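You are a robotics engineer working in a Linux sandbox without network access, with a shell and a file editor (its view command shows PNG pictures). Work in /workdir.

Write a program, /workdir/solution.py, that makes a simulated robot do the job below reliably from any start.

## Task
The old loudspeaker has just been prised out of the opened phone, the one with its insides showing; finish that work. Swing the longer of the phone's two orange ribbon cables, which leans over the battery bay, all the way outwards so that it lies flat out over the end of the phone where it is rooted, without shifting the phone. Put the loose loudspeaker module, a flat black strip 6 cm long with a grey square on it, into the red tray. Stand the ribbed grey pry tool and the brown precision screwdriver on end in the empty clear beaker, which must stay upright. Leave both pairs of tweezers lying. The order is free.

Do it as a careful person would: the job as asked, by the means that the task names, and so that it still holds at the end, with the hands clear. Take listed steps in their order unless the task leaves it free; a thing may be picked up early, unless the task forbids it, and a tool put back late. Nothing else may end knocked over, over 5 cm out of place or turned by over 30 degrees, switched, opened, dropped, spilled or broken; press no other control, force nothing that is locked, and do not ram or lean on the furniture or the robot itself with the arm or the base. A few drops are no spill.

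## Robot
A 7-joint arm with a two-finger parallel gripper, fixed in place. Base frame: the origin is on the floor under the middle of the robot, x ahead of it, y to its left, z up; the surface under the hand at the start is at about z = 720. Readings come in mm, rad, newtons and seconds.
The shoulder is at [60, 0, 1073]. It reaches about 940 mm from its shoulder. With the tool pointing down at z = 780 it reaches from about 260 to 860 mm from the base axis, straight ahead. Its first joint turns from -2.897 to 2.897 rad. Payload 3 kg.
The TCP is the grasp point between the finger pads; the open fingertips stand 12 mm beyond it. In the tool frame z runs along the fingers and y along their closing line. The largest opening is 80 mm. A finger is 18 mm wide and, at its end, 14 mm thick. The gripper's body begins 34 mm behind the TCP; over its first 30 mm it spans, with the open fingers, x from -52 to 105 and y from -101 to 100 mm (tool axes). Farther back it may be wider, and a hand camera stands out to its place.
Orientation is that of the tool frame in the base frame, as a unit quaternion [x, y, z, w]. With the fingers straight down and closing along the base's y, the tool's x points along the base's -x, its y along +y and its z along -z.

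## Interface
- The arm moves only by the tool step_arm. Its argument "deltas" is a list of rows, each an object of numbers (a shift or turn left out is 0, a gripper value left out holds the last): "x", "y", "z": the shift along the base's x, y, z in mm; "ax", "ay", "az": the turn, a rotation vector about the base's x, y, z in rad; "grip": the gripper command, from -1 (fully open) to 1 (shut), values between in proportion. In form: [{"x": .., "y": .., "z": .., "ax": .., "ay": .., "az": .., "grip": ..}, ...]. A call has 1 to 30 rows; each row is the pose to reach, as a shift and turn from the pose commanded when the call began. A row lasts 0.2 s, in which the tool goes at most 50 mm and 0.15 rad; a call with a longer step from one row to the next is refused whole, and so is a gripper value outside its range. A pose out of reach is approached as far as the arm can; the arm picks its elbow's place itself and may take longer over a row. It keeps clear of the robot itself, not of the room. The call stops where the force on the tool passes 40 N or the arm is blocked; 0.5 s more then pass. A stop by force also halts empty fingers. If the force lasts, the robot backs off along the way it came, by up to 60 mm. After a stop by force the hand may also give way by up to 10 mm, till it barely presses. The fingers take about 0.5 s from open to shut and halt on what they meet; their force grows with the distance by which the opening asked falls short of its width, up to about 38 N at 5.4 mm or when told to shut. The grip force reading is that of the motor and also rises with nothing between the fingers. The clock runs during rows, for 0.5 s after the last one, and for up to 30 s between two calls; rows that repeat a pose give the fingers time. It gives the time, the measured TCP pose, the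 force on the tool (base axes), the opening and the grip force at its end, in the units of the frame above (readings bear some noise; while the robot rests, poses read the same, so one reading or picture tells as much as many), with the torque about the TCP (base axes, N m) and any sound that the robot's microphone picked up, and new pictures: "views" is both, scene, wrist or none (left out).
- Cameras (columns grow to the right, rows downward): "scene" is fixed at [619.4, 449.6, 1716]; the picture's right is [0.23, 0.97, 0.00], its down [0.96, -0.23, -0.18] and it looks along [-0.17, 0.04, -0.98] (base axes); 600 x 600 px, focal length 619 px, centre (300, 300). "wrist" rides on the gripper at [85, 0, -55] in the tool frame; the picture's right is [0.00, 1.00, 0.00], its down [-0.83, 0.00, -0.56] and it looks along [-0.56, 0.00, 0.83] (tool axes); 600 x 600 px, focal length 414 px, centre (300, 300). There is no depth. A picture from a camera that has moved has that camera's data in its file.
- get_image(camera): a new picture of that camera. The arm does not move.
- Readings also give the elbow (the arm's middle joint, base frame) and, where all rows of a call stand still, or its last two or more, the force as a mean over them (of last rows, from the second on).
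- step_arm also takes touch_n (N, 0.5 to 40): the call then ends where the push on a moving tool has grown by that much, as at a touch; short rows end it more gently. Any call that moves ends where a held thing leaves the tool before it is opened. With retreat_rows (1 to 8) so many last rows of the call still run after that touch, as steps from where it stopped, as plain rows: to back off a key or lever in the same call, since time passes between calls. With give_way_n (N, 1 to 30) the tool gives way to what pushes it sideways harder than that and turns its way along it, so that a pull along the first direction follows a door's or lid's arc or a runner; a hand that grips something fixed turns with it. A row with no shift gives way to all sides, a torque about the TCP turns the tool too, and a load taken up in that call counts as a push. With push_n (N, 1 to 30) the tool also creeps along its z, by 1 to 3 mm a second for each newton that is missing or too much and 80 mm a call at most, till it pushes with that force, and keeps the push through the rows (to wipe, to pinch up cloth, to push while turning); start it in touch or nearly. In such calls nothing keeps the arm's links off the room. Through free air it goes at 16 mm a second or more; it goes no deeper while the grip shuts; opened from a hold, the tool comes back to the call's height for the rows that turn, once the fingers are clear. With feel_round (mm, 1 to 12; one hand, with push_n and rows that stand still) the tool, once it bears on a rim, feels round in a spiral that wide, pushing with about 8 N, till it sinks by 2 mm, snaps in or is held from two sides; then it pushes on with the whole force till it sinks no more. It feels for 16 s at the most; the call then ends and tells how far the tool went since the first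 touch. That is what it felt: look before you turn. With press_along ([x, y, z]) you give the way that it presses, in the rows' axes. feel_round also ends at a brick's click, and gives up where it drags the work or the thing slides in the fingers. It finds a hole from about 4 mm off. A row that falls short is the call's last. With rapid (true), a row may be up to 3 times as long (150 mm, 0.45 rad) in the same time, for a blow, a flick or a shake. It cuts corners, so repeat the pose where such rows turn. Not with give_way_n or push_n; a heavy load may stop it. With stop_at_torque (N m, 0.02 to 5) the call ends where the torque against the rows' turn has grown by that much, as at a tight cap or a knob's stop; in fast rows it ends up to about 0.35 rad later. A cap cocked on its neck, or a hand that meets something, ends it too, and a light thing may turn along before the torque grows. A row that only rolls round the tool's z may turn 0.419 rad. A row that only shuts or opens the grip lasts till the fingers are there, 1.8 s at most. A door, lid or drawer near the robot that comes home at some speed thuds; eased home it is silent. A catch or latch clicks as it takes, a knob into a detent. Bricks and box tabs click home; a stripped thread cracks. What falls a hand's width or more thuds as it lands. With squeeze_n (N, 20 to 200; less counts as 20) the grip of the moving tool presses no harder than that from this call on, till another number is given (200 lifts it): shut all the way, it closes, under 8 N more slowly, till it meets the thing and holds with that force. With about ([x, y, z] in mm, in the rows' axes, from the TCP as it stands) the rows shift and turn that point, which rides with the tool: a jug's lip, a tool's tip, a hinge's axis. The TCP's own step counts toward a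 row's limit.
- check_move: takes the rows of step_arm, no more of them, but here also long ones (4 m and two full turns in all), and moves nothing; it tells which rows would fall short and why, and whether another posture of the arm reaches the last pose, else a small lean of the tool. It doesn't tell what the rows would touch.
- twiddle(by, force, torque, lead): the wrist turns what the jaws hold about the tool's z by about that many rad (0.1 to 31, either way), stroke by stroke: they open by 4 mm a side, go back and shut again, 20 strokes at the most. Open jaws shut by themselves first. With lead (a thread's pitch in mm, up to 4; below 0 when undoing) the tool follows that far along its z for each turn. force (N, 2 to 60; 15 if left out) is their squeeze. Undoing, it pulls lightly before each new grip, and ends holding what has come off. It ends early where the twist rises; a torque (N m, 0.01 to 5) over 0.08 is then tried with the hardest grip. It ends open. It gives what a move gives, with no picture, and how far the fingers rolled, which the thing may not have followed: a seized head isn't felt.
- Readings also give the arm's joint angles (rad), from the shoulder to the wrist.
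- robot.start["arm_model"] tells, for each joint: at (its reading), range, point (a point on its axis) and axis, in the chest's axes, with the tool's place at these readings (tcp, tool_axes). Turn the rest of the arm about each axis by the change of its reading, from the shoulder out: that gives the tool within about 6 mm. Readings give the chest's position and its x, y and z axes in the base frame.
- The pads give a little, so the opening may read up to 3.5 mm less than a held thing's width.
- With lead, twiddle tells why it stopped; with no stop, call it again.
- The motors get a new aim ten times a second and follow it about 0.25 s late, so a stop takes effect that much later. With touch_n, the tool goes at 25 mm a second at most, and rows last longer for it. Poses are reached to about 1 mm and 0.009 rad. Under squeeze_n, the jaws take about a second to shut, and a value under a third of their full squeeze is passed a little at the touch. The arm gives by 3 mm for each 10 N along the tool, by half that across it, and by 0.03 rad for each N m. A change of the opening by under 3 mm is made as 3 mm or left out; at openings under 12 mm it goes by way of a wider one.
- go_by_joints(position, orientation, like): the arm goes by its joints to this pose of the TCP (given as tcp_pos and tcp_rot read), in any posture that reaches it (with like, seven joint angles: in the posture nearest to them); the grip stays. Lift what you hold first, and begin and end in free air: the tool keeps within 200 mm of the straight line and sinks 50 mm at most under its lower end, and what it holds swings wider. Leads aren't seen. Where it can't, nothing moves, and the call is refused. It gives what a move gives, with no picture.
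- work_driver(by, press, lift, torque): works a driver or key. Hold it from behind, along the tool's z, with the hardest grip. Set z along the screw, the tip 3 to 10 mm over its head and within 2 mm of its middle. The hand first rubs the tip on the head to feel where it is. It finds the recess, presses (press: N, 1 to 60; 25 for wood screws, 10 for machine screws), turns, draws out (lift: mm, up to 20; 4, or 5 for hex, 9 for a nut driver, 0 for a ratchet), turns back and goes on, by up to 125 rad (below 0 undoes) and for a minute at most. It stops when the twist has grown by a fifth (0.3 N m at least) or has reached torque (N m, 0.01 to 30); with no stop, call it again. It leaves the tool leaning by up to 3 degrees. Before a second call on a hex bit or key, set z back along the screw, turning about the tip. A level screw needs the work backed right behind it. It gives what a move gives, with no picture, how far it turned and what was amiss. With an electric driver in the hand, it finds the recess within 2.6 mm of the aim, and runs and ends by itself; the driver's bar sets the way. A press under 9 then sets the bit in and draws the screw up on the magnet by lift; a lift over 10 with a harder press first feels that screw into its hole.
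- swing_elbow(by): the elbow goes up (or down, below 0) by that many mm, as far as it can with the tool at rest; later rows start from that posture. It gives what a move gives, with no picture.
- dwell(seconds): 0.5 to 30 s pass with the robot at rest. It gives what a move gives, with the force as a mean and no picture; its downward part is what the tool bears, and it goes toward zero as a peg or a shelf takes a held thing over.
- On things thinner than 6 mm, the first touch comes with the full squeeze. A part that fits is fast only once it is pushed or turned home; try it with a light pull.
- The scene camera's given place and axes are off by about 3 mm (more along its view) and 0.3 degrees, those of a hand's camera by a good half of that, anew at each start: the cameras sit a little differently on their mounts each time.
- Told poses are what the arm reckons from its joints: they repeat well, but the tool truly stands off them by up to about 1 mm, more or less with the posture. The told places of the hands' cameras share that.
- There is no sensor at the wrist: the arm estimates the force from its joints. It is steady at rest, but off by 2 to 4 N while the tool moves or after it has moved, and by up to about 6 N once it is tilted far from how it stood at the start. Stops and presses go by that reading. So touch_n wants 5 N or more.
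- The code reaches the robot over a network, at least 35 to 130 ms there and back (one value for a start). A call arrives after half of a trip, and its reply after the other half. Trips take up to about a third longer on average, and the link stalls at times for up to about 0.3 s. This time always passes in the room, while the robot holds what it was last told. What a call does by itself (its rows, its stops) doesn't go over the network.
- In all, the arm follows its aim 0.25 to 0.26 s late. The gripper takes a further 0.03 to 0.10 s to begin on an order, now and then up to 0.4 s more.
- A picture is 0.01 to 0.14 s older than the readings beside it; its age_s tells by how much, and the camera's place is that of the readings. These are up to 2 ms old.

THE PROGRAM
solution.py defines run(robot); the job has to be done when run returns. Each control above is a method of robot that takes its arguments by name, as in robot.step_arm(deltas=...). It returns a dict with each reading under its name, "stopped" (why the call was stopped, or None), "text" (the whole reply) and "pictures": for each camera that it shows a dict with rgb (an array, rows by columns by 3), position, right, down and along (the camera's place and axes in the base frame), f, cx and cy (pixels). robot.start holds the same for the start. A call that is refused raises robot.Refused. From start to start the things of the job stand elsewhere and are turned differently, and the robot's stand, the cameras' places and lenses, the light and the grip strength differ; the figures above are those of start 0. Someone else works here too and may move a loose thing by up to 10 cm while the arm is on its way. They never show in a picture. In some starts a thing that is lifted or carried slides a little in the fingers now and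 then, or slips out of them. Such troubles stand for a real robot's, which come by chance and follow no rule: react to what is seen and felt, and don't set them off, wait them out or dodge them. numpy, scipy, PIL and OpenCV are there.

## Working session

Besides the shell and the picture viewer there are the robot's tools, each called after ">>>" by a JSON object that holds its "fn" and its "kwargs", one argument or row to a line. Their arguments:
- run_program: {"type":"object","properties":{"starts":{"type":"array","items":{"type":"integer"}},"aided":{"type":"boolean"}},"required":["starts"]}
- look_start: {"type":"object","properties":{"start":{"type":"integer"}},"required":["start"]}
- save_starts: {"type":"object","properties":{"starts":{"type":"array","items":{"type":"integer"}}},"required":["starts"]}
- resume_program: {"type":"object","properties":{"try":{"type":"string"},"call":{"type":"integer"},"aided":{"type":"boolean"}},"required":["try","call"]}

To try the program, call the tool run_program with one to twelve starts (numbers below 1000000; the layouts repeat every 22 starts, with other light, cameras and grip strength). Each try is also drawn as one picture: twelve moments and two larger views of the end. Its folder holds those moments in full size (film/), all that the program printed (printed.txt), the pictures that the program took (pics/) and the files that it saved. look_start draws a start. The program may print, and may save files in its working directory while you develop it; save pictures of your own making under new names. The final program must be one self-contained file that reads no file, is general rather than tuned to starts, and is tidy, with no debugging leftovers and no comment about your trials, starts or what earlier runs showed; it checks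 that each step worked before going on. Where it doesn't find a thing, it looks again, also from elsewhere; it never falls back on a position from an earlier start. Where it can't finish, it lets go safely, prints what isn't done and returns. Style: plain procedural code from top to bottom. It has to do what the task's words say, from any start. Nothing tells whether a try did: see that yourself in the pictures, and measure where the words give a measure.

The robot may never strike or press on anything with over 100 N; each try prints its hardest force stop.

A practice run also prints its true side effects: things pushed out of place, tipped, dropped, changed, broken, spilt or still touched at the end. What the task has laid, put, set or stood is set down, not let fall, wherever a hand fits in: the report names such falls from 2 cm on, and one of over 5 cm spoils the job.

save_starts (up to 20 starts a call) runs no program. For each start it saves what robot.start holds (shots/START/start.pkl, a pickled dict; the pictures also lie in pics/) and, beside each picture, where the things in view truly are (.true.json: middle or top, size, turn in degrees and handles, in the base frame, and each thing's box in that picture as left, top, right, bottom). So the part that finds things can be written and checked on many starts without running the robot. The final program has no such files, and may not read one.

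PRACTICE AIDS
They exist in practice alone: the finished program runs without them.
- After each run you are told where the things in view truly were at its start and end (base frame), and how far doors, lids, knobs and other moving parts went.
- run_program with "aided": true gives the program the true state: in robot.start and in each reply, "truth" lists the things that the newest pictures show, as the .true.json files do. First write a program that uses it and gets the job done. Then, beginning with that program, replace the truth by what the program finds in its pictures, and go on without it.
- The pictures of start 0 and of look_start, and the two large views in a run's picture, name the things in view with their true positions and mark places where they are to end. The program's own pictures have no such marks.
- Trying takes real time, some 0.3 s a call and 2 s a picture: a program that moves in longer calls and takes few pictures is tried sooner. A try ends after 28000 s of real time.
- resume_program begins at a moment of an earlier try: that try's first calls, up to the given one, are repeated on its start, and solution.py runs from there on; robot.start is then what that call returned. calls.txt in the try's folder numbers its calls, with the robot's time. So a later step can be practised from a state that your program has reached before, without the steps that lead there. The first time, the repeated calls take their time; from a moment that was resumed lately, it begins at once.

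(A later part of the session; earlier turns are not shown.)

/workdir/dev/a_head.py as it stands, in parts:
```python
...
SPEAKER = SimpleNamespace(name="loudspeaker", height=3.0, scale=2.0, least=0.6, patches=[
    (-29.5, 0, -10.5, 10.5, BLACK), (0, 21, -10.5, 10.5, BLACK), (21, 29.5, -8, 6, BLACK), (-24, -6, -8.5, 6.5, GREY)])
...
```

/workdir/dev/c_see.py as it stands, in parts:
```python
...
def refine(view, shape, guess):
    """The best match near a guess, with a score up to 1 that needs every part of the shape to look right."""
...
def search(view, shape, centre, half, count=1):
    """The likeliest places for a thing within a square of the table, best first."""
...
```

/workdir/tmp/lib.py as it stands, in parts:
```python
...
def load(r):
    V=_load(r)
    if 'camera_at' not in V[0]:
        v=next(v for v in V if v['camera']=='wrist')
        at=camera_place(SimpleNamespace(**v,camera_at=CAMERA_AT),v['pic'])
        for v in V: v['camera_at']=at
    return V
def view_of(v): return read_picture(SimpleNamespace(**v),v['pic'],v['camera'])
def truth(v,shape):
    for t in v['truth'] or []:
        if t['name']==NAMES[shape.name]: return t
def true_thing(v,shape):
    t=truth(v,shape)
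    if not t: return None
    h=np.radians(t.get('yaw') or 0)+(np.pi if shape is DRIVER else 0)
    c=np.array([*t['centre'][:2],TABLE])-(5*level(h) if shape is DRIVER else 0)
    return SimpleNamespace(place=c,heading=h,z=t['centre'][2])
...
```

```bash
cd /workdir && cat dev/e_plan.py
```

```text
# ---------------------------------------------------------------- choosing poses

def gaps(job, points):
    """How far points are from the beaker, the tray, bulky things, those if very tall, and flat things."""
    height = points[..., 2] - TABLE
    radius = np.linalg.norm((points - job.beaker.place)[..., :2], axis=-1)
    wall = np.interp(height, (0, BEAKER_HEIGHT), (BEAKER_FOOT, BEAKER_RADIUS)) - 2
    bulky = distance_on(job.bulky, points)
    sideways = (np.maximum(radius - BEAKER_RADIUS, wall - radius), np.abs(outside(TRAY, job.tray, points) + 4) - 4,
                bulky, bulky, distance_on(job.flat, points))
    tops = (BEAKER_HEIGHT, TRAY_HEIGHT, BULKY_HEIGHT, 160, 9)
    return np.stack([np.where((side > 0) & (height > top), np.hypot(side, height - top), np.maximum(side, height - top))
                     for side, top in zip(sideways, tops)], -1)


def crowding(least_gaps):
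    """The cost of coming that near to each kind of thing; meeting the beaker or the tray is out of the question."""
    costs = np.maximum(0, [10, 8, 7, 0, 2] - least_gaps) ** 2 * [0.15, 0.12, 0.08, 0.0002, 0.15]
    return costs.sum(-1) + 99 * (least_gaps[..., :2] < (0.5, 2)).any(-1)


def strain(job, joints):
    """The cost of postures with the elbow folded tightly or the hand rolled nearly to its end."""
    roll = np.abs(joints[..., 6] - job.model["range"][6].mean())
    return 4 * (np.maximum(0, joints[..., 3] - 2.5) + np.maximum(0, roll - 2.4))


def cheapest(job, options, load_margin=0.0):
    """Of options with poses, an opening and a cost, the best that the arm reaches with hand, load and forearm clear.

    After a failure, places that were tried before cost more, and tighter places are taken into account.
    """
    starts = np.array([option.poses[0][0] for option in options])
    repeats = (np.linalg.norm(starts[:, None] - job.tried, axis=2) < 7).sum(1)
    for option, count in zip(options, repeats):
        option.cost += 2.0 * count
    options = sorted(options, key=lambda option: option.cost)
    best, best_cost = None, 15.0 + 2.0 * repeats.max() + 6.0 * job.attempt
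    for first in range(0, len(options), 150):
        batch = [option for option in options[first:first + 150] if option.cost < best_cost]
        if not batch:
            break
        places, frames = (np.array([[pose[k] for pose in option.poses] for option in batch]) for k in (0, 1))
        to_base = np.swapaxes(frames, 2, 3)
        hands = np.array([hand_shape(option.opening) for option in batch])
        least = gaps(job, places[:, :, None] + hands[:, None] @ to_base).min((1, 2))
        if len(job.load):
            loads = places[:, :1, None] + job.load @ to_base[:, :1]
            least = np.minimum(least, gaps(job, loads).min((1, 2)) - load_margin)
        over_table = (places[:, :, None] + HAND_BODY @ to_base)[..., 2].min((1, 2)) - TABLE
        costs = [option.cost for option in batch] + crowding(least) + 0.3 * np.maximum(0, 8 - over_table) ** 2
        hopeful = np.flatnonzero(costs < best_cost)
        if not len(hopeful):
            continue
        joints, reached = postures(job, places[hopeful].reshape(-1, 3), frames[hopeful].reshape(-1, 3, 3))
        elbow, wrist, flange = np.moveaxis(forward(job, joints)[2][:, (3, 5, 6)], 1, 0)
        arm = np.stack([flange] + [wrist + (elbow - wrist) * share for share in (0, 0.15, 0.3, 0.5)], 1)
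        arm = (arm[:, :, None] + 65 * np.vstack([np.eye(3), -np.eye(3)])).reshape(len(hopeful), -1, 3)
        joints = joints.reshape(len(hopeful), -1, 7)
        leaps = np.abs(np.diff(joints, axis=1)).max((1, 2), initial=0)
        costs = (costs[hopeful] + crowding(gaps(job, arm).min(1) - [10, 10, 10, 10, 20]) + strain(job, joints).max(1)
                 + 99 * (~reached.reshape(len(hopeful), -1).all(1) | (leaps > 3.0)))
        if costs.min() < best_cost:
            best, best_cost = batch[hopeful[costs.argmin()]], costs.min()
    check(best, "there is no room for the hand")
    job.tried = np.vstack([job.tried, best.poses[0][0]])
    return best


def carried(pose, thing, to):
    """The pose after moving along with a thing from one place and heading to another."""
    spin = turn(UP * (to.heading - thing.heading))
    return to.place + spin @ (pose[0] - thing.place), spin @ pose[1]


def grasp_pose(spot, frame, opening, height):
    """The pose with the fingertips on the table in which the pads meet a thing of that height at the spot."""
    lowest = (hand_shape(opening)[:2 * len(FINGER)] @ frame[2]).min()
    pad = PAD @ frame.T
    miss = np.abs(pad[:, 2] - lowest - height)
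    contact = pad[miss < miss.min() + 0.7].mean(0)
    return spot - [contact[0], contact[1], lowest], frame


def speaker_grasps(thing):
    """Ways to take the loudspeaker by its sides or ends; only a nearly upright hand fits into the tray.

    Fingers that close on it askew turn it as they close, which works best when they stand upright.
    """
    options = []
    for quarter, skew, lean in product(range(4), np.arange(-6, 7) * 0.125, np.arange(-0.87, 0.6, 0.087)):
        if quarter % 2 and abs(skew) > 0.4:
            continue
        width = 59.0 if quarter % 2 else SPEAKER.width
        opening = min(width + 14 + 30 * abs(skew), 79.0)
        frame = hand_axes(thing.heading + quarter * np.pi / 2 + skew, lean)
        place = grasp_pose(thing.place, frame, opening, SPEAKER.middle)[0]
        cost = 2 * abs(lean) + abs(skew) * (4 + 20 * abs(lean)) + quarter % 2
        options += [SimpleNamespace(poses=[(place + hold * level(thing.heading), frame)], opening=opening, width=width,
                                    cost=cost + 0.03 * abs(hold), final=abs(lean) < 0.36)
                    for hold in ((0,) if quarter % 2 or abs(skew) > 0.3 else SPEAKER.holds)]
    return options


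def tool_grasps(shape, thing, draw=0.0):
    """Ways to take a tool, then drawing it back; only a slanting hold near its top can stand it in the beaker."""
    along = level(thing.heading)
    options = []
    for side, lean, roll in product((0, np.pi), np.arange(-0.87, 0.6, 0.087), np.arange(-5, 6) * 0.047):
        opening = shape.width + max(7.5, 13 - 50 * abs(roll))
        bite = shape.middle - (opening / 2 + 14) * abs(roll)
        if bite < 1.2:
            continue
        frame = hand_axes(thing.heading + side, lean, roll)
        place = grasp_pose(thing.place, frame, opening, shape.middle)[0]
        forwards = np.arcsin(frame[:, 2] @ along)
        for hold in shape.holds:
            final = hold <= shape.top and forwards > 0.5 and bite > 4
            cost = 0.4 * (shape.middle - bite)
            if final:
                cost += 3 * abs(forwards - 0.76) + 0.05 * (hold - shape.holds[0])
            else:
                cost += abs(lean) + 0.01 * abs(hold + 15)
            poses = [(place + hold * along, frame)]
            if draw:
                poses.append((place + (hold - draw) * along + (1 + 15 * abs(roll)) * UP,
                              hand_axes(thing.heading + side, lean, 1.6 * roll)))
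            options.append(SimpleNamespace(poses=poses, opening=opening, width=shape.width, cost=cost, final=final))
    return options


def grasps(job, shape, thing):
    """Ways to take a thing; the pry tool is drawn out from under whatever lies on its blade."""
    if shape is SPEAKER:
        return speaker_grasps(thing)
    blade = thing.place + np.outer((55, 65, 75), level(thing.heading))
    return tool_grasps(shape, thing, 24.0 if shape is PRY and distance_on(job.flat, blade).min() < 14 else 0.0)


def choose_drag(job, shape, thing):
    """Poses in which an edge of the shut fingertips bears across a thing and draws it lengthwise into the open."""
    along = level(thing.heading)
    options = []
    for stroke in (-90, -60, -35, 35, 60, 90):
        shift = stroke / 2 if shape is SPEAKER else stroke            # the flat strip slips under the fingers
        track = thing.place + np.outer(outline(shape)[stroke > 0] + np.linspace(0.1, 1, 20) * shift, along)
        room, clearance = gaps(job, thing.place + shift * along)[:3].min(), gaps(job, track).min(0)
        cost = 0.05 * max(0, 120 - room) + 0.3 * np.clip(5 - clearance[4], 0, 15) + 99 * (clearance[:2].min() < 0)
        for skew, lean in product(ALL_ROUND, (0, -0.25, 0.25, -0.5, 0.5, -0.75)):
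            if shape is SPEAKER or not lean or abs(np.cos(skew)) > 0.45:
                frame = hand_axes(thing.heading + skew, lean)
                place = grasp_pose(thing.place + 2 * shape.middle * UP, frame, 0.0, 0.0)[0]
                options += [SimpleNamespace(poses=[(place + (hold + k * stroke) * along, frame) for k in (0, 0.5, 1)],
                                            cost=cost + abs(lean) + 0.02 * hold * np.sign(stroke), opening=0.0,
                                            place=thing.place + shift * along) for hold in shape.holds]
    return cheapest(job, options)


def choose_free_spot(job, shape, thing, grasp):
    """A pose that lays the held thing on bare wood, where a final grasp has room."""
    spots = grid(thing.place, 330, 15.0).reshape(-1, 3)
    spots = spots[(gaps(job, spots)[:, 0] > 40) & (outside(TRAY, job.tray, spots) > 40)]
    spots = spots[distance_on(job.flat, spots) > 12]
    u0, u1, v0, v1 = outline(shape)
    footprint = block((u0, u1), (v0, v1), (0, 0), 5)
    regrasp = min(grasps(job, shape, thing), key=lambda option: (not option.final, option.cost)).poses[0]
    options = []
    for twist in ALL_ROUND - np.pi:
        room = distance_on(job.flat, spots[:, None] + footprint @ turn(UP * (thing.heading + twist)).T).min(1)
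        costs = (0.012 * np.maximum(0, 26 - room) ** 2 + 0.004 * np.linalg.norm(spots - thing.place, axis=1)
                 + 0.3 * abs(twist))
        for k in np.flatnonzero(room > 4):
            to = SimpleNamespace(place=spots[k], heading=thing.heading + twist)
            options.append(SimpleNamespace(poses=[carried(grasp.poses[0], thing, to), carried(regrasp, thing, to)],
                                           opening=grasp.width + 14, cost=costs[k], place=to.place))
    check(options, "there is no free spot on the table")
    return cheapest(job, options)


def choose_spot_in_tray(job, thing, grasp):
    """A pose that lays the held loudspeaker on the tray's floor, best one that is reached low over the rim."""
    options = []
    for along, across, twist in product((0, -25, 25, -55, 55), (0, -25, 25, -50, 50), ALL_ROUND):
        spot = job.tray.place + turn(UP * job.tray.heading) @ [along, across, TRAY_FLOOR]
        place, frame = carried(grasp.poses[0], thing, SimpleNamespace(place=spot, heading=job.tray.heading + twist))
        cost = (0.006 * np.hypot(along, across) + 0.1 * np.linalg.norm(turn_between(job.frame, frame))
                + 0.015 * (raised(job, place, frame, low=True) - place)[2])
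        for tilt in (0, 0.15, 0.3):
            tilted = turn(np.cross(level(bearing(spot - job.shoulder)), UP) * tilt) @ frame
            lowest = (np.vstack([job.load, hand_shape(grasp.width)]) @ tilted[2]).min()
            options.append(SimpleNamespace(poses=[(np.array([*place[:2], spot[2] - lowest]), tilted)], place=spot,
                                           opening=grasp.width + 12, cost=cost + 10 * tilt))
    return cheapest(job, options, load_margin=10.0)


def choose_spot_in_beaker(job, foot, down):
    """A pose that holds the tool on end in the beaker, leaning a little away from the hand.

    The tool's lower end and its direction are given in the tool frame.
    """
    taken = job.beaker.place + np.vstack([np.zeros((0, 3)), *job.stood.values()])
    across = UP - down[2] * down
    across /= np.linalg.norm(across)
    own = np.column_stack([down, across, np.cross(down, across)])
    options = []
    for heading, tilt in product(ALL_ROUND, (0.08, 0.16, 0.24)):
        ahead = level(heading)
        left = np.cross(UP, ahead)
        frame = turn(left * tilt) @ np.column_stack([-UP, ahead, -left]) @ own.T
        aside = np.linalg.norm(turn_between(job.frame, frame))
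        for back, side, drop in product((4, 11, 18), (0, -15, 15) if len(taken) else (0,), (0, 4, 8, 11, 14, 17, 24)):
            spot = job.beaker.place - back * ahead + side * left + (BEAKER_FLOOR + drop) * UP
            shaft = spot + np.outer((0, 40, 80, 120), ahead * tilt)
            near = np.linalg.norm((taken[:, None] - shaft)[..., :2], axis=2).min(initial=99)
            cost = 0.4 * drop + 0.02 * back + 0.1 * aside + 0.03 * max(0, 17 - near) ** 2
            poses = [(at - frame @ foot, frame) for at in (spot, np.array([*spot[:2], CEILING + 20]))]
            options.append(SimpleNamespace(poses=poses, cost=cost, drop=drop, opening=20.0))
    return cheapest(job, options, load_margin=5.0)


def cable_point(phone, angle, radius):
    """A point of the straight cable when it stands at that angle from lying flat outwards."""
    own = np.stack([np.cos(angle), 0.15 + 0.12 * np.cos(angle), np.sin(angle)], -1) * np.expand_dims(radius, -1)
    return phone.place + (HINGE + own) @ turn(UP * phone.heading).T


def sweep_pose(phone, degrees, radius, lean, roll, spin, last_spin):
    """The pose of the shut fingers at a point of the sweep. They start out slanting and end upright."""
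    share = np.clip((150 - degrees) / 75, 0, 1)
    frame = (hand_axes(phone.heading + np.pi, -lean * (1 - share), roll * (1 - share))
             @ turn(UP * (spin + (last_spin - spin) * share)))
    return cable_point(phone, np.radians(degrees), radius) - 12 * frame[:, 2], frame


def choose_sweep(job, phone):
    """Poses that slip the fingertips under the cable's free end, swing it over and smooth it down."""
    arc = [(165, 102), (162, 89)] + [(a, np.interp(a, (0, 30, 90, 160), (46, 55, 72, 76))) for a in range(160, 0, -6)]
    arc.append((1, 46))
    options = []
    for lean, roll, spin, extra in product((0.7, 0.58, 0.46, 0.34), (0, -0.2, 0.2, -0.4, 0.4),
                                           (0, -0.4, 0.4, -0.8, 0.8), (0, -0.5, 0.5, -1.0, 1.0)):
        hand = lean, roll, spin, spin + extra
        options.append(SimpleNamespace(poses=[sweep_pose(phone, *arc[k], *hand) for k in (0, 2, 5, 9, 14, 22, -1)],
                                       cost=10 * (0.7 - lean) + 4 * abs(roll) + 2.5 * abs(spin) + 0.5 * abs(extra),
                                       opening=0.0, hand=hand))
    hand = cheapest(job, options).hand
    return [sweep_pose(phone, *station, *hand) for station in arc]
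```

```bash
cd /workdir && cat dev/f_steps.py dev/y_debug.py dev/z_resume.py; cat tmp/lib.py tmp/views.py tmp/ed.py tmp/mkresume.py
```

```text
# ---------------------------------------------------------------- the steps

def confirm(job, shape, thing):
    """The thing as the hand camera sees it from close by, which must be where it was."""
    job.view = take(job, "wrist")
    seen = refine(job.view, shape, thing)
    if shape in TOOLS:
        seen = trace(job.view, shape, seen)
    check(seen.score > 0.6 * shape.least and np.linalg.norm(seen.place - thing.place) < 7
          and abs(seen.heading - thing.heading) < 0.08, f"the {shape.name} is not where it was")
    return seen


def swing_cable(job, shape):
    job.phone = locate(job, shape, job.phone.place)
    job.flat = chart_flat(job, shape, job.phone)
    poses = choose_sweep(job, job.phone)
    travel(job, poses[0][0] + 60 * UP, poses[0][1], opening=0.0)
    confirm(job, shape, job.phone)
    check(move(job, *poses[0], pace=8.0), "the fingers did not get to the cable")
    way = path(poses, 8.0)
    check(follow(job, way[:-4]), "the fingers were stopped on their way round")
    follow(job, path(way[-5:], 1.5), touch_n=6)
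    move(job, job.place + 40 * UP, pace=10.0)


def cable_angle(job, shape):
    """The angle in degrees by which the long cable stands up from lying flat outwards.

    It is judged from the side, and from other sides if glare hides its colour.
    """
    angles, radii = np.meshgrid(np.arange(-14, 171, 1.0), np.arange(30, 86, 2.0), indexing="ij")
    for aside in (-1.57, 1.57, -2.2, 0.95):
        if look(job, cable_point(job.phone, 0.0, 30.0), 230, facing=job.phone.heading + aside):
            phone = search(job.view, shape, job.phone.place, 130)[0]
            layers = sample(job.view, cable_point(phone, np.radians(angles), radii))
            orange = ((layers[..., 1] > 0.2) & (layers[..., 2] < 0.05)).mean(1)
            if phone.score > 0.4 * shape.least and orange.max() > 0.6:
                job.phone = phone
                return angles[orange > orange.max() - 0.1, 0].mean()
    raise RuntimeError("the cable does not show stretched out")


def check_cable(job, shape):
    check(cable_angle(job, shape) < 7, "the cable does not lie flat")


def pick_up(job, shape, thing, grasp):
    """Takes the thing and lifts it a little; returns it and the grasp as they were just before."""
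    travel(job, grasp.poses[0][0] + 60 * UP, grasp.poses[0][1], grasp.opening)
    seen = confirm(job, shape, thing)
    grasp.poses = [carried(pose, thing, seen) for pose in grasp.poses]
    place, frame = grasp.poses[0]
    move(job, place + 60 * UP, frame)
    check(lower(job, place, 4.0) < min(2.5 + 4 * job.attempt, 13), "the fingers met something above the table")
    grip(job, 0.0)
    check(abs(job.opening - grasp.width + 1.0) < 4.5 and not job.reply["stopped"],
          f"the fingers did not close on the {shape.name}")
    if shape in TOOLS:                            # it may have been slid along between the open fingers
        view = take(job, "wrist")
        doubt(job, soundness(view, shape, trace(view, shape, seen)) > 0.3, seen.place, f"the {shape.name} has shifted")
    u0, u1, v0, v1 = outline(shape)
    body = block((u0, u1), (v0, v1), (0, 2 * shape.middle), 8) @ turn(UP * seen.heading).T
    job.load, job.width = (seen.place + body - job.place) @ job.frame, job.opening
    job.origin = grasp.poses[0] = job.place, job.frame
    for place, frame in grasp.poses[1:]:
        check(move(job, place, frame, pace=4.0), f"the {shape.name} is caught")
        job.origin = job.place, job.frame
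    move(job, job.place + 25 * UP, pace=6.0)
    return seen


def let_go(job, opening):
    """Opens the fingers and lifts the hand straight off."""
    job.load, job.width = np.zeros((0, 3)), 0.0
    grip(job, opening)
    move(job, job.place + 30 * UP, pace=6.0)


def lay_down(job, place, frame):
    travel(job, place + 30 * UP, frame)
    check(lower(job, place, 8.0) < 8, "something is in the way where it was to be laid")
    move(job, job.place + 1.2 * UP)
    let_go(job, job.width + 13)


def drag(job, shape, thing):
    """Draws a thing out of a corner where the hand can't grasp it; returns where it should lie now."""
    plan = choose_drag(job, shape, thing)
    place, frame = plan.poses[0]
    travel(job, place + 55 * UP, frame, plan.opening)
    confirm(job, shape, thing)
    check(lower(job, place, 4.0) < 4, f"the fingers met something above the {shape.name}")
    move(job, job.place + plan.poses[-1][0] - place, pace=5.0, push_n=5, press_along=[0, 0, -1])
    move(job, job.place + 30 * UP, pace=6.0)
    return plan.place


def fetch(job, shape):
    """Gets the thing into a final grasp, by way of a free spot on the table if it lies awkwardly."""
    for detour in (3.0, 7.0, 9.0):
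        thing = locate(job, shape, job.hints.pop(shape.name, None))
        job.flat = chart_flat(job, shape, thing)
        options = grasps(job, shape, thing)
        for option in options:
            option.cost += 0 if option.final else detour
        try:
            grasp = cheapest(job, options)
        except RuntimeError:
            job.hints[shape.name] = drag(job, shape, thing)
            continue
        thing = pick_up(job, shape, thing, grasp)
        if grasp.final:
            return thing, grasp
        spot = choose_free_spot(job, shape, thing, grasp)
        lay_down(job, *spot.poses[0])
        job.hints[shape.name] = spot.place
    raise RuntimeError(f"no good hold on the {shape.name}")


def stow_speaker(job, shape):
    job.tray = locate(job, TRAY, job.tray.place)
    job.set_down = False
    thing, grasp = fetch(job, shape)
    job.flat = NOTHING
    lay_down(job, *choose_spot_in_tray(job, thing, grasp).poses[0])
    job.set_down = True


def check_speaker(job, shape):
    check(job.set_down, f"the {shape.name} has not been set down")
    job.tray = locate(job, TRAY, job.tray.place)
    seen = search(job.view, shape, job.tray.place, 110)[0]
    check(seen.score > shape.least and outside(TRAY, job.tray, seen.place) < -10,
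          f"the {shape.name} is not in the tray")


def stand_tool(job, shape):
    thing, grasp = fetch(job, shape)
    place, frame = grasp.poses[0]
    down = level(thing.heading) @ frame
    foot = (thing.place + shape.middle * UP - place) @ frame + outline(shape)[1] * down
    job.flat = NOTHING
    spot = choose_spot_in_beaker(job, foot, down)
    place, frame = spot.poses[0]
    travel(job, place + 45 * UP, frame)
    walls = walls_show(take(job, "wrist"), job.beaker)
    doubt(job, walls > 0.3, job.beaker.place, "the beaker does not show around the tool")
    check(lower(job, place, 0.0 if spot.drop else 6.0) < 12, f"the {shape.name} does not go down into the beaker")
    let_go(job, spot.opening)


def check_tool(job, shape):
    """Looks into the beaker, from above and if need be from three sides."""
    job.stood.pop(shape.name, None)
    job.beaker = locate(job, BEAKER, job.beaker.place)
    for facing in (None, np.pi, np.pi / 2, 0.0):
        if facing is None or look(job, job.beaker.place + 50 * UP, 220, facing=facing):
            seen = standing(job.view, shape, job.beaker)
            if seen.score > (0.45 if facing is None else 0.55):
                job.stood[shape.name] = seen.axis - job.beaker.place
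                return
    raise RuntimeError(f"the {shape.name} does not stand in the beaker")


def put_back(job):
    lay_down(job, *job.origin)


def free_hand(job):
    """Sets down what is still held right where the hand is, and opens the fingers."""
    if job.width:
        job.width = 0.0
        lower(job, np.array([*job.place[:2], TABLE + 12]), 0.0)
    let_go(job, min(max(job.opening + 6, 22.0), 80.0))


def succeeds(job, action, *arguments):
    """Runs an action, and tells its trouble if there is any."""
    try:
        action(job, *arguments)
    except Exception as trouble:
        print(f"{action.__name__}: {trouble}")
        return False
    return True


def accomplish(job, shape, step, verify):
    """Tries a step until its result is seen to hold."""
    for job.attempt in range(6):
        if succeeds(job, survey) and not succeeds(job, step, shape):
            if job.opening < job.width - 4:
                job.width = 0.0
            if not (job.width and succeeds(job, put_back)):
                succeeds(job, free_hand)
        if job.phone and succeeds(job, verify, shape):
            return True
    return False


def run(robot):
    model = {key: np.array(value, float) for key, value in robot.start["arm_model"].items()}
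    chest = np.array(robot.start["chest position"], float)
    camera = robot.start["pictures"]["scene"]
    eye, sight = np.array(camera["position"], float), np.array(camera["along"], float)
    job = SimpleNamespace(robot=robot, model=model, chest=chest, shoulder=chest + model["point"][1], eye=eye,
                          middle=eye + sight * (TABLE - eye[2]) / sight[2], scene_shift=np.zeros(3),
                          camera_at=CAMERA_AT, beaker=None, phone=None, load=np.zeros((0, 3)), width=0.0,
                          hints={}, stood={}, tried=np.zeros((0, 3)), doubted=[], set_down=False)
    note(job, robot.start)
    job.camera_at = camera_place(job, robot.start["pictures"]["wrist"])
    steps = (("lay the ribbon cable out flat", PHONE, swing_cable, check_cable),
             ("put the loudspeaker into the tray", SPEAKER, stow_speaker, check_speaker),
             ("stand the screwdriver in the beaker", DRIVER, stand_tool, check_tool),
             ("stand the pry tool in the beaker", PRY, stand_tool, check_tool))
    for _, shape, step, verify in steps:
        accomplish(job, shape, step, verify)
    undone = [title for title, shape, step, verify in steps
              if not (job.phone and succeeds(job, verify, shape) or accomplish(job, shape, step, verify))]
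    succeeds(job, move, raised(job, job.place, job.frame))
    print("Not done: " + "; ".join(undone) if undone else "All done.")


# ---- development logging (never part of the final program)
import pickle as _pk, time as _tm, traceback as _tb
np.set_printoptions(precision=1, suppress=True, linewidth=200)
_log = open("log.txt", "w"); _J = [None]; _views = []
_NAMES = {"opened phone": "wide orange flat cable", "loudspeaker": "old loudspeaker module", "screwdriver": "precision screwdriver",
          "pry tool": "ribbed pry tool", "beaker": "clear water beaker", "red tray": "red job tray"}
def _say(*a):
    print("%5.0f" % (_J[0].reply["clock"] if _J[0] else 0), *a, file=_log, flush=True)
def _wrap(name, after):
    f = globals()[name]
    def g(*a, **k):
        try:
            r = f(*a, **k)
        except RuntimeError as e:
            _say("  !", name, e); raise
        try: after(r, *a, **k)
        except Exception: _say(_tb.format_exc())
        return r
    globals()[name] = g
_note = note
def note(job, reply):
    _J[0] = job; _note(job, reply)
    if reply.get("stopped") and "as much as was asked" not in reply["stopped"]: _say("  STOP", reply["stopped"][:150], job.place, job.opening, reply["ft_force"], np.round(job.joints, 2).tolist())
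_last = {}
def take(job, camera):
    r = job.robot.get_image(camera=camera); pic = r["pictures"][camera]
    job.truth = {t["name"]: t for t in r.get("truth") or []}
    for n in _NAMES.values():
        if n in job.truth:
            t = job.truth[n]; now = (t["centre"], t.get("yaw"), t.get("tilt"), t.get("now"))
            if n in _last and (np.abs(np.subtract(now[0], _last[n][0])).max() > 2.5): _say("    truth", n, now, t.get("foot_top_z"))
            if n not in _last or np.abs(np.subtract(now[0], _last[n][0])).max() > 2.5: _last[n] = now
    view = read_picture(job, pic, camera)
    view.number = len(_views)
    _views.append(dict(camera=camera, pic=pic, truth=r.get("truth"), place=job.place, frame=job.frame, opening=job.opening, load=job.load, camera_at=job.camera_at, clock=job.reply["clock"]))
    return view
def _err(job, shape, thing):
    t = job.truth.get(_NAMES[shape.name])
    if not t or shape is PHONE: return ""
    c = np.array(t["centre"]) - (5 * level(np.radians(t["yaw"] + 180)) if shape is DRIVER else 0)
    return "err %s" % own_coordinates(thing, c)[:2]
def _search(r, view, shape, centre, half, count=1):
    _say("  search", shape.name, "v%d" % view.number, "scene" if half > 400 else "wrist", " ".join("%.2f" % t.score for t in r), r[0].place[:2], "%.0f" % np.degrees(r[0].heading), _err(_J[0], shape, r[0]))
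_wrap("search", _search)
_wrap("confirm", lambda r, job, shape, thing: _say("  confirm", shape.name, "v%d %.2f" % (job.view.number, r.score), own_coordinates(thing, r.place)[:2], "%.3f" % (r.heading - thing.heading), _err(job, shape, r)))
_wrap("cheapest", lambda r, job, *a, **k: _say("  plan %.1f" % r.cost, np.minimum(np.min([gaps(job, p + hand_shape(r.opening) @ f.T).min(0) for p, f in r.poses], 0), 99), "z", np.round(r.poses[0][1][:, 2] * 100).astype(int), "roll %.2f" % r.poses[0][1][2, 1], r.poses[0][0],
      {k: np.round(np.array(v, float), 2).tolist() for k, v in vars(r).items() if k in ("final", "drop", "hand", "opening")}))
_wrap("lower", lambda r, job, place, beyond: _say("  lower %.1f" % r, "touch" if job.reply["stopped"] else "free", job.reply["ft_force"]))
_wrap("grip", lambda r, job, opening: _say("  grip", opening, "->", job.opening, job.reply["grasp_force"], np.round(job.joints, 2).tolist()))
_wrap("cable_angle", lambda r, job, shape: _say("  cable %.1f" % r, "v%d" % (len(_views) - 1), job.truth.get("wide orange flat cable", {}).get("now")))
_wrap("standing", lambda r, view, shape, beaker: _say("  standing", shape.name, "v%d %.2f" % (view.number, r.score), (r.axis[-1] - beaker.place)[:2], (r.axis[0] - beaker.place)[:2]))
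_wrap("doubt", lambda r, job, ok, place, trouble: ok or _say("  doubt yields", trouble))
_sound = soundness
def soundness(view, shape, thing):
    r = _sound(view, shape, thing)
    if _J[0].opening < 14 and _J[0].place[2] < TABLE + 35: _say("  sound", shape.name, "v%d %.2f" % (view.number, r), _err(_J[0], shape, thing))
    return r
_wrap("walls_show", lambda r, view, beaker: _say("  walls v%d %.2f" % (view.number, r)))
def _route(r, job, place, frame):
    if job.width: _say("  route", *["%.0f" % ((p + job.load @ f.T)[:, 2].min() - TABLE) for p, f in r[0]])
_wrap("route", _route)
for _n in ("survey", "swing_cable", "stow_speaker", "stand_tool", "put_back", "free_hand", "check_cable", "check_speaker", "check_tool"):
    _wrap(_n, lambda r, *a, _n=_n: _say(_n, "done", "cpu %.0f" % _tm.process_time()))
    globals()[_n].__name__ = _n
_run = run
def run(robot):
    g = robot.go_by_joints
    def gj(**k):
        _say("  go_by_joints", _J[0].joints, np.array(k["like"]), _J[0].place, np.array(k["position"])); return g(**k)
    try: robot.go_by_joints = gj
    except Exception: pass
    try: _run(robot)
    finally:
        for v in _views:
            v["pic"] = dict(v["pic"]); v["pic"]["png"] = cv2.imencode(".png", v["pic"].pop("rgb"))[1]
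        _pk.dump(_views, open("views.pkl", "wb"))


_run2 = run; _acc = accomplish
def accomplish(job, shape, step, verify):
    return _acc(job, shape, step, verify) if shape.name in ['loudspeaker'] else True
class _R:
    def __init__(s, r): s.r = r
    def __getattr__(s, k): return getattr(s.r, k)
def run(robot):
    r = _R(robot)
    st = dict(robot.step_arm(deltas=[dict(grip=-1.0)] * 3))
    st["pictures"] = {c: robot.get_image(camera=c)["pictures"][c] for c in ("scene", "wrist")}
    st["arm_model"] = {'at': [1.08507, -0.08517, 0.0295, 2.03348, 0.00297, 1.19346, 1.11352], 'range': [[-2.86234, 2.86234], [-1.72788, 1.72788], [-2.86234, 2.86234], [0.10472, 3.03687], [-2.86234, 2.86234], [-0.57596, 3.12414], [-3.64774, 2.07694]], 'point': [[60.0, 0.0, 0.0], [60.0, 0.0, 0.0], [47.4, -23.8, 314.9], [83.7, 50.0, 321.9], [254.5, 397.7, 257.0], [254.5, 397.7, 257.0], [293.3, 476.6, 150.0]], 'axis': [[0.0, 0.0, 1.0], [-0.8843, 0.4669, 0.0], [-0.0397, -0.0753, 0.9964], [-0.8977, 0.4407, -0.0025], [0.4105, 0.834, -0.3686], [-0.8972, 0.4417, 0.0003], [-0.0003, -0.0001, -1.0]], 'slides': [False, False, False, False, False, False, False], 'tcp': [293.3, 476.6, 50.0], 'tool_axes': [[-1.0, 0.0002, 0.0003], [0.0002, 1.0, -0.0001], [-0.0003, -0.0001, -1.0]]}; st["chest position"] = [-0.2, -0.1, 1073.1]
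    r.start = st
    _run2(r)
import sys,glob,pickle,numpy as np
sys.path.insert(0,'tmp'); sys.path.insert(0,'.')
from views import load
np.set_printoptions(precision=2,suppress=True,linewidth=200)
exec(''.join(open(f'dev/{n}.py').read() for n in 'a_head b_arm c_see d_find e_plan f_steps'.split()))
NAMES={"opened phone": "wide orange flat cable", "loudspeaker": "old loudspeaker module", "screwdriver": "precision screwdriver","pry tool": "ribbed pry tool", "beaker": "clear water beaker", "red tray": "red job tray"}
_load=load
def load(r):
    V=_load(r)
    if 'camera_at' not in V[0]:
        v=next(v for v in V if v['camera']=='wrist')
        at=camera_place(SimpleNamespace(**v,camera_at=CAMERA_AT),v['pic'])
        for v in V: v['camera_at']=at
    return V
def view_of(v): return read_picture(SimpleNamespace(**v),v['pic'],v['camera'])
def truth(v,shape):
    for t in v['truth'] or []:
        if t['name']==NAMES[shape.name]: return t
def true_thing(v,shape):
    t=truth(v,shape)
    if not t: return None
    h=np.radians(t.get('yaw') or 0)+(np.pi if shape is DRIVER else 0)
    c=np.array([*t['centre'][:2],TABLE])-(5*level(h) if shape is DRIVER else 0)
    return SimpleNamespace(place=c,heading=h,z=t['centre'][2])
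def runs(*ps): return [r.split('/')[1] for p in ps for r in sorted(glob.glob(f'runs/{p}_start*')) if glob.glob(r+'/views.pkl')]
import json
def newjob():
    st=pickle.load(open('shots/0/start.pkl','rb'))
    model={k:np.array(v,float) for k,v in st['arm_model'].items()}; chest=np.array(st['chest position'],float)
    job=SimpleNamespace(model=model,chest=chest,shoulder=chest+model['point'][1],scene_shift=np.zeros(3),camera_at=CAMERA_AT,load=np.zeros((0,3)),width=0.0,hints={},stood={},tried=np.zeros((0,3)),doubted=[],attempt=0)
    note(job,st); return job
def saved(job,run,name,opening=22.0):
    p=json.load(open(f'runs/{run}/pics/{name}.json')); p['rgb']=cv2.imread(f'runs/{run}/pics/{name}.png')[...,::-1].copy()
    cam=name.split('_')[1]
    if cam=='wrist':
        own=np.array([[0,1,0],np.cross(CAMERA_ALONG,[0,1,0]),CAMERA_ALONG]); job.frame=np.array([p['right'],p['down'],p['along']]).T@own
        job.place=np.array(p['position'])-job.frame@CAMERA_AT; job.opening=opening
    else:
        eye,s=np.array(p['position']),np.array(p['along']); job.middle=eye+s*(TABLE-eye[2])/s[2]
    return read_picture(job,p,cam)
import sys,pickle,cv2,numpy as np
def load(run):
    V=pickle.load(open(f'runs/{run}/views.pkl','rb'))
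    for v in V: v['pic']['rgb']=cv2.imdecode(v['pic']['png'],1)
    return V
if __name__=='__main__':
    ims=[]
    for a in sys.argv[1:]:
        run,ids=a.split(':'); V=load(run)
        for i in ids.split(','):
            im=V[int(i)]['pic']['rgb'][...,::-1].copy(); cv2.putText(im,f'{run} v{i}',(5,18),0,0.55,(255,0,255),2); ims.append(im)
    n=min(3,len(ims))
    while len(ims)%n: ims.append(ims[0]*0)
    cv2.imwrite('tmp/a.png',np.vstack([np.hstack(ims[i:i+n]) for i in range(0,len(ims),n)]))
def sub(f,a,b):
    s=open(f).read(); assert s.count(a)==1,(f,a,s.count(a)); open(f,'w').write(s.replace(a,b))
H,B,C,D,E,F=[f'/workdir/dev/{n}.py' for n in 'a_head b_arm c_see d_find e_plan f_steps'.split()]
Y='/workdir/dev/y_debug.py'
# mkresume.py START "shape names to do" -> dev/z_resume.py (practice only)
import sys,pickle,numpy as np
st=pickle.load(open(f'/workdir/shots/{sys.argv[1]}/start.pkl','rb'))
m={k:np.array(v).tolist() for k,v in st['arm_model'].items()}
open('/workdir/dev/z_resume.py','w').write(f'''

_run2 = run; _acc = accomplish
def accomplish(job, shape, step, verify):
    return _acc(job, shape, step, verify) if shape.name in {sys.argv[2].split(',')!r} else True
class _R:
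    def __init__(s, r): s.r = r
    def __getattr__(s, k): return getattr(s.r, k)
def run(robot):
    r = _R(robot)
    st = dict(robot.step_arm(deltas=[dict(grip=-1.0)] * 3))
    st["pictures"] = {{c: robot.get_image(camera=c)["pictures"][c] for c in ("scene", "wrist")}}
    st["arm_model"] = {m!r}; st["chest position"] = {list(map(float,st['chest position']))!r}
    r.start = st
    _run2(r)
''')
```

```bash
cd /workdir && ls runs | tail -20; cut -c1-200 runs/042_start114/log.txt | head -90
```

```text
034_start103
035_start103
036_start108
037_start108
038_start112
038_start113
038_start114
038_start115
038_start116
038_start117
038_start118
038_start119
038_start120
038_start121
038_start122
038_start123
039_start20
040_start20
041_start8
042_start114
  156   search red tray v0 scene 0.99 [657.4 238.2] 5 err [ 3.3 -3.5]
  156   search beaker v0 scene 0.82 [622.3 501.4] 0 err [ 4.7 -4.4]
  163   search beaker v1 wrist 0.95 [628.8 498.1] 0 err [-1.8 -1.1]
  163   search opened phone v0 scene 0.80 [396.7 432.8] 268 
  163 survey done cpu 8
  169   search red tray v2 wrist 0.99 [662.5 235.5] 185 err [1.6 0.4]
  169   search loudspeaker v0 scene 0.89 0.40 0.28 0.21 0.18 [608.  361.3] 330 err [-1.2  0.1]
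  174   search loudspeaker v3 wrist 0.91 [607.1 363.7] 330 err [ 0.8 -1.5]
  174   plan 6.0 [ 7.5  2.3 99.  99.  15.1] z [  5 -17 -98] roll 0.00 [607.6 362.2 733.4] {'opening': 57.5, 'final': 1.0}
  189   confirm loudspeaker v4 0.85 [-1.4 -0.7] 0.006 err [ 2.1 -0.8]
  195   lower 0.7 touch [-1.2, -0.6, 2.2]
  196   grip 0.0 -> 19.7 43.1 [1.05, 0.96, -0.48, 1.67, 0.37, 0.69, 1.71]
  198   plan 0.6 [85.   7.9 99.  87.5 99. ] z [  2 -17 -98] roll 0.00 [660.5 258.8 737.2] {'opening': 33.0}
  198   route 131 130 125 126 126 129 115
  201   STOP stopped in row 1: the held thing left the tool; the commanded pose is now the measured one [610.  353.4 865. ] 0.0 [-1.8, 0.8, 1.6] [1.12, 0.7, -0.59, 1.75, 0.27, 0.87, 1.74]
  201   ! stow_speaker it slipped out of the fingers
  202   grip 22.0 -> 22.0 0.0 [1.12, 0.7, -0.59, 1.75, 0.27, 0.87, 1.74]
  204 free_hand done cpu 15
  204   ! check_speaker the loudspeaker has not been set down
  210   search red tray v5 scene 0.99 [663.6 234.5] 185 err [ 2.5 -0.7]
  210   search beaker v5 scene 0.82 [628.6 498.2] 0 err [-1.6 -1.2]
  210   search opened phone v5 scene 0.80 [396.7 432.7] 268 
  210 survey done cpu 23
  223   search red tray v6 wrist 0.98 [660.5 235.9] 185 err [-0.4  0.9]
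  223   search loudspeaker v5 scene 0.50 0.39 0.32 0.29 0.21 [607.7 359.9] 281 err [-0.3 -0.7]
  228   search loudspeaker v7 wrist 0.89 [606.2 360. ] 282 err [0.1 0.8]
  228   plan 0.4 [13.5 12.9 99.  99.  37.5] z [   0    0 -100] roll -0.00 [603.2 373.6 732. ] {'opening': 35.0, 'final': 1.0}
  239   ! confirm the loudspeaker is not where it was
  239   ! stow_speaker the loudspeaker is not where it was
  240   grip 41.0 -> 41.0 0.0 [0.72, 0.73, -0.13, 1.76, 0.14, 0.66, -1.27]
  242 free_hand done cpu 27
  242   ! check_speaker the loudspeaker has not been set down
  247   search red tray v9 scene 0.99 [663.5 234.4] 185 err [ 2.4 -0.8]
  247   search beaker v9 scene 0.82 [628.7 498.1] 0 err [-1.7 -1.1]
  247   search opened phone v9 scene 0.80 [396.7 432.7] 268 
  247 survey done cpu 35
  258   search red tray v10 wrist 0.98 [662.7 236. ] 185 err [1.8 0.8]
  258   search loudspeaker v9 scene 0.49 0.40 0.28 0.21 0.18 [607.8 359.6] 281 err [-0.5 -0.7]
  264   search loudspeaker v11 wrist 0.92 [607.2 360.9] 282 err [ 0.8 -0.3]
  264   plan 0.9 [19.1 15.4 99.  99.  39.2] z [  -2    8 -100] roll -0.00 [602.2 383.7 732.7] {'opening': 35.0, 'final': 1.0}
  272   ! confirm the loudspeaker is not where it was
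  272   ! stow_speaker the loudspeaker is not where it was
  273   grip 41.0 -> 41.0 0.0 [0.61, 0.73, -0.01, 1.76, 0.15, 0.62, -1.3]
  275 free_hand done cpu 39
  275   ! check_speaker the loudspeaker has not been set down
  279   search red tray v13 scene 0.99 [663.5 234.4] 185 err [ 2.4 -0.8]
  279   search beaker v13 scene 0.83 [629.  498.1] 0 err [-2.  -1.1]
  279   search opened phone v13 scene 0.80 [396.7 432.8] 268 
  279 survey done cpu 47
  291   search red tray v14 wrist 0.98 [662.1 235.9] 185 err [1.1 0.8]
  291   search loudspeaker v13 scene 0.51 0.39 0.29 0.21 0.18 [607.7 359.9] 281 err [-0.2 -0.7]
  297   search loudspeaker v15 wrist 0.92 [607.2 360.7] 282 err [ 0.6 -0.3]
  297   plan 1.1 [23.1  7.1 99.  99.  16.6] z [   1   -9 -100] roll 0.00 [608.6 354.5 732.7] {'opening': 38.75, 'final': 1.0}
  305   ! confirm the loudspeaker is not where it was
  305   ! stow_speaker the loudspeaker is not where it was
  306   grip 44.0 -> 44.0 0.1 [0.63, 0.73, -0.05, 1.75, -0.07, 0.7, -1.01]
  308 free_hand done cpu 52
  308   ! check_speaker the loudspeaker has not been set down
  312   search red tray v17 scene 0.99 [663.4 234.4] 185 err [ 2.3 -0.8]
  312   search beaker v17 scene 0.81 [628.5 498.1] 0 err [-1.5 -1.1]
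  312   search opened phone v17 scene 0.80 [396.7 432.7] 268 
  312 survey done cpu 60
  325   search red tray v18 wrist 0.98 [662.1 236.1] 185 err [1.2 1. ]
  325   search loudspeaker v17 scene 0.49 0.39 0.29 0.21 0.18 [607.8 359.6] 281 err [-0.5 -0.7]
  331   search loudspeaker v19 wrist 0.92 [607.6 360.5] 282 err [ 0.4 -0.6]
  331   plan 2.4 [13.3 13.5 99.  99.  34.5] z [   0    0 -100] roll -0.00 [604.6 374.2 732. ] {'opening': 35.0, 'final': 1.0}
  339   ! confirm the loudspeaker is not where it was
  339   ! stow_speaker the loudspeaker is not where it was
  340   grip 41.0 -> 41.0 0.1 [0.6, 0.73, 0.0, 1.75, -0.01, 0.66, -1.18]
  341 free_hand done cpu 64
  341   ! check_speaker the loudspeaker has not been set down
  346   search red tray v21 scene 0.99 [663.3 234.4] 185 err [ 2.3 -0.8]
  346   search beaker v21 scene 0.81 [628.7 498.1] 0 err [-1.7 -1.1]
  346   search opened phone v21 scene 0.80 [396.8 432.7] 268 
  346 survey done cpu 71
  357   search red tray v22 wrist 0.99 [662.4 235.6] 185 err [1.4 0.5]
  357   search loudspeaker v21 scene 0.49 0.40 0.28 0.21 0.18 [607.8 359.7] 282 err [-0.4 -0.8]
  362   search loudspeaker v23 wrist 0.92 [607.2 360.8] 282 err [ 0.7 -0.3]
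  362   plan 2.9 [16.3 14.2 99.  99.  24. ] z [   1   -9 -100] roll 0.00 [607.1 361.4 732.7] {'opening': 38.75, 'final': 1.0}
  370   ! confirm the loudspeaker is not where it was
  370   ! stow_speaker the loudspeaker is not where it was
  371   grip 44.0 -> 44.0 0.1 [0.65, 0.74, -0.06, 1.74, -0.07, 0.72, -1.0]
  373 free_hand done cpu 76
  373   ! check_speaker the loudspeaker has not been set down
  378   search opened phone v25 wrist 0.77 [396.2 435.2] 269 
  378   cable -2.5 v25 -0.0
  378 check_cable done cpu 77
  378   ! check_speaker the loudspeaker has not been set down
  385   search red tray v26 scene 0.99 [663.5 234.5] 185 err [ 2.4 -0.8]
  385   search beaker v26 scene 0.82 [628.8 498.1] 0 err [-1.8 -1.1]
```

```bash
cd /workdir && python3 tmp/views.py 042_start114:7,8,12 && cat > tmp/c114.py <<'EOF'
exec(open('tmp/lib.py').read())
V=load('042_start114')
for a,b in ((7,8),(11,12),(15,16),(19,20),(23,24)):
    va,vb=view_of(V[a]),view_of(V[b])
    t=true_thing(V[a],SPEAKER)
    th=search(va,SPEAKER,t.place,130)[0]
    s=refine(vb,SPEAKER,th)
    print(th.place,np.degrees(th.heading),th.score,'|',s.place,np.degrees(s.heading),s.score, V[b]['opening'], truth(V[b],SPEAKER))
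EOF
python3 tmp/c114.py
```

```text
[606.16 359.9  720.  ] 282.38146354655805 0.89449835 | [606.44 361.91 720.  ] 281.93229298567286 0.25288084 35.0 {'name': 'old loudspeaker module', 'centre': [607.0, 360.0, 722.0], 'size': [21.0, 59.0, 3.0], 'yaw': -168.0, 'tilt': 0, 'foot_top_z': [720.0, 723.0]}
[607.15 360.9  720.  ] 282.1728315118057 0.91507494 | [606.48 362.35 720.  ] 282.1853684851179 0.2759922 35.0 {'name': 'old loudspeaker module', 'centre': [607.0, 360.0, 722.0], 'size': [21.0, 59.0, 3.0], 'yaw': -168.0, 'tilt': 0, 'foot_top_z': [720.0, 723.0]}
[607.19 360.71 720.  ] 281.975495551181 0.9157973 | [606.72 362.28 720.  ] 282.41711057048553 0.14155145 38.0 {'name': 'old loudspeaker module', 'centre': [607.0, 360.0, 722.0], 'size': [21.0, 59.0, 3.0], 'yaw': -168.0, 'tilt': 0, 'foot_top_z': [720.0, 723.0]}
[607.58 360.49 720.  ] 282.0301827687804 0.9179129 | [606.52 362.84 720.  ] 281.7677261740307 0.25623155 35.0 {'name': 'old loudspeaker module', 'centre': [607.0, 360.0, 722.0], 'size': [21.0, 59.0, 3.0], 'yaw': -168.0, 'tilt': 0, 'foot_top_z': [720.0, 723.0]}
[607.24 360.73 720.  ] 282.20667272057983 0.9178411 | [606.59 362.83 720.  ] 282.09602737385734 0.2044534 38.0 {'name': 'old loudspeaker module', 'centre': [607.0, 360.0, 722.0], 'size': [21.0, 59.0, 3.0], 'yaw': -168.0, 'tilt': 0, 'foot_top_z': [720.0, 723.0]}
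```

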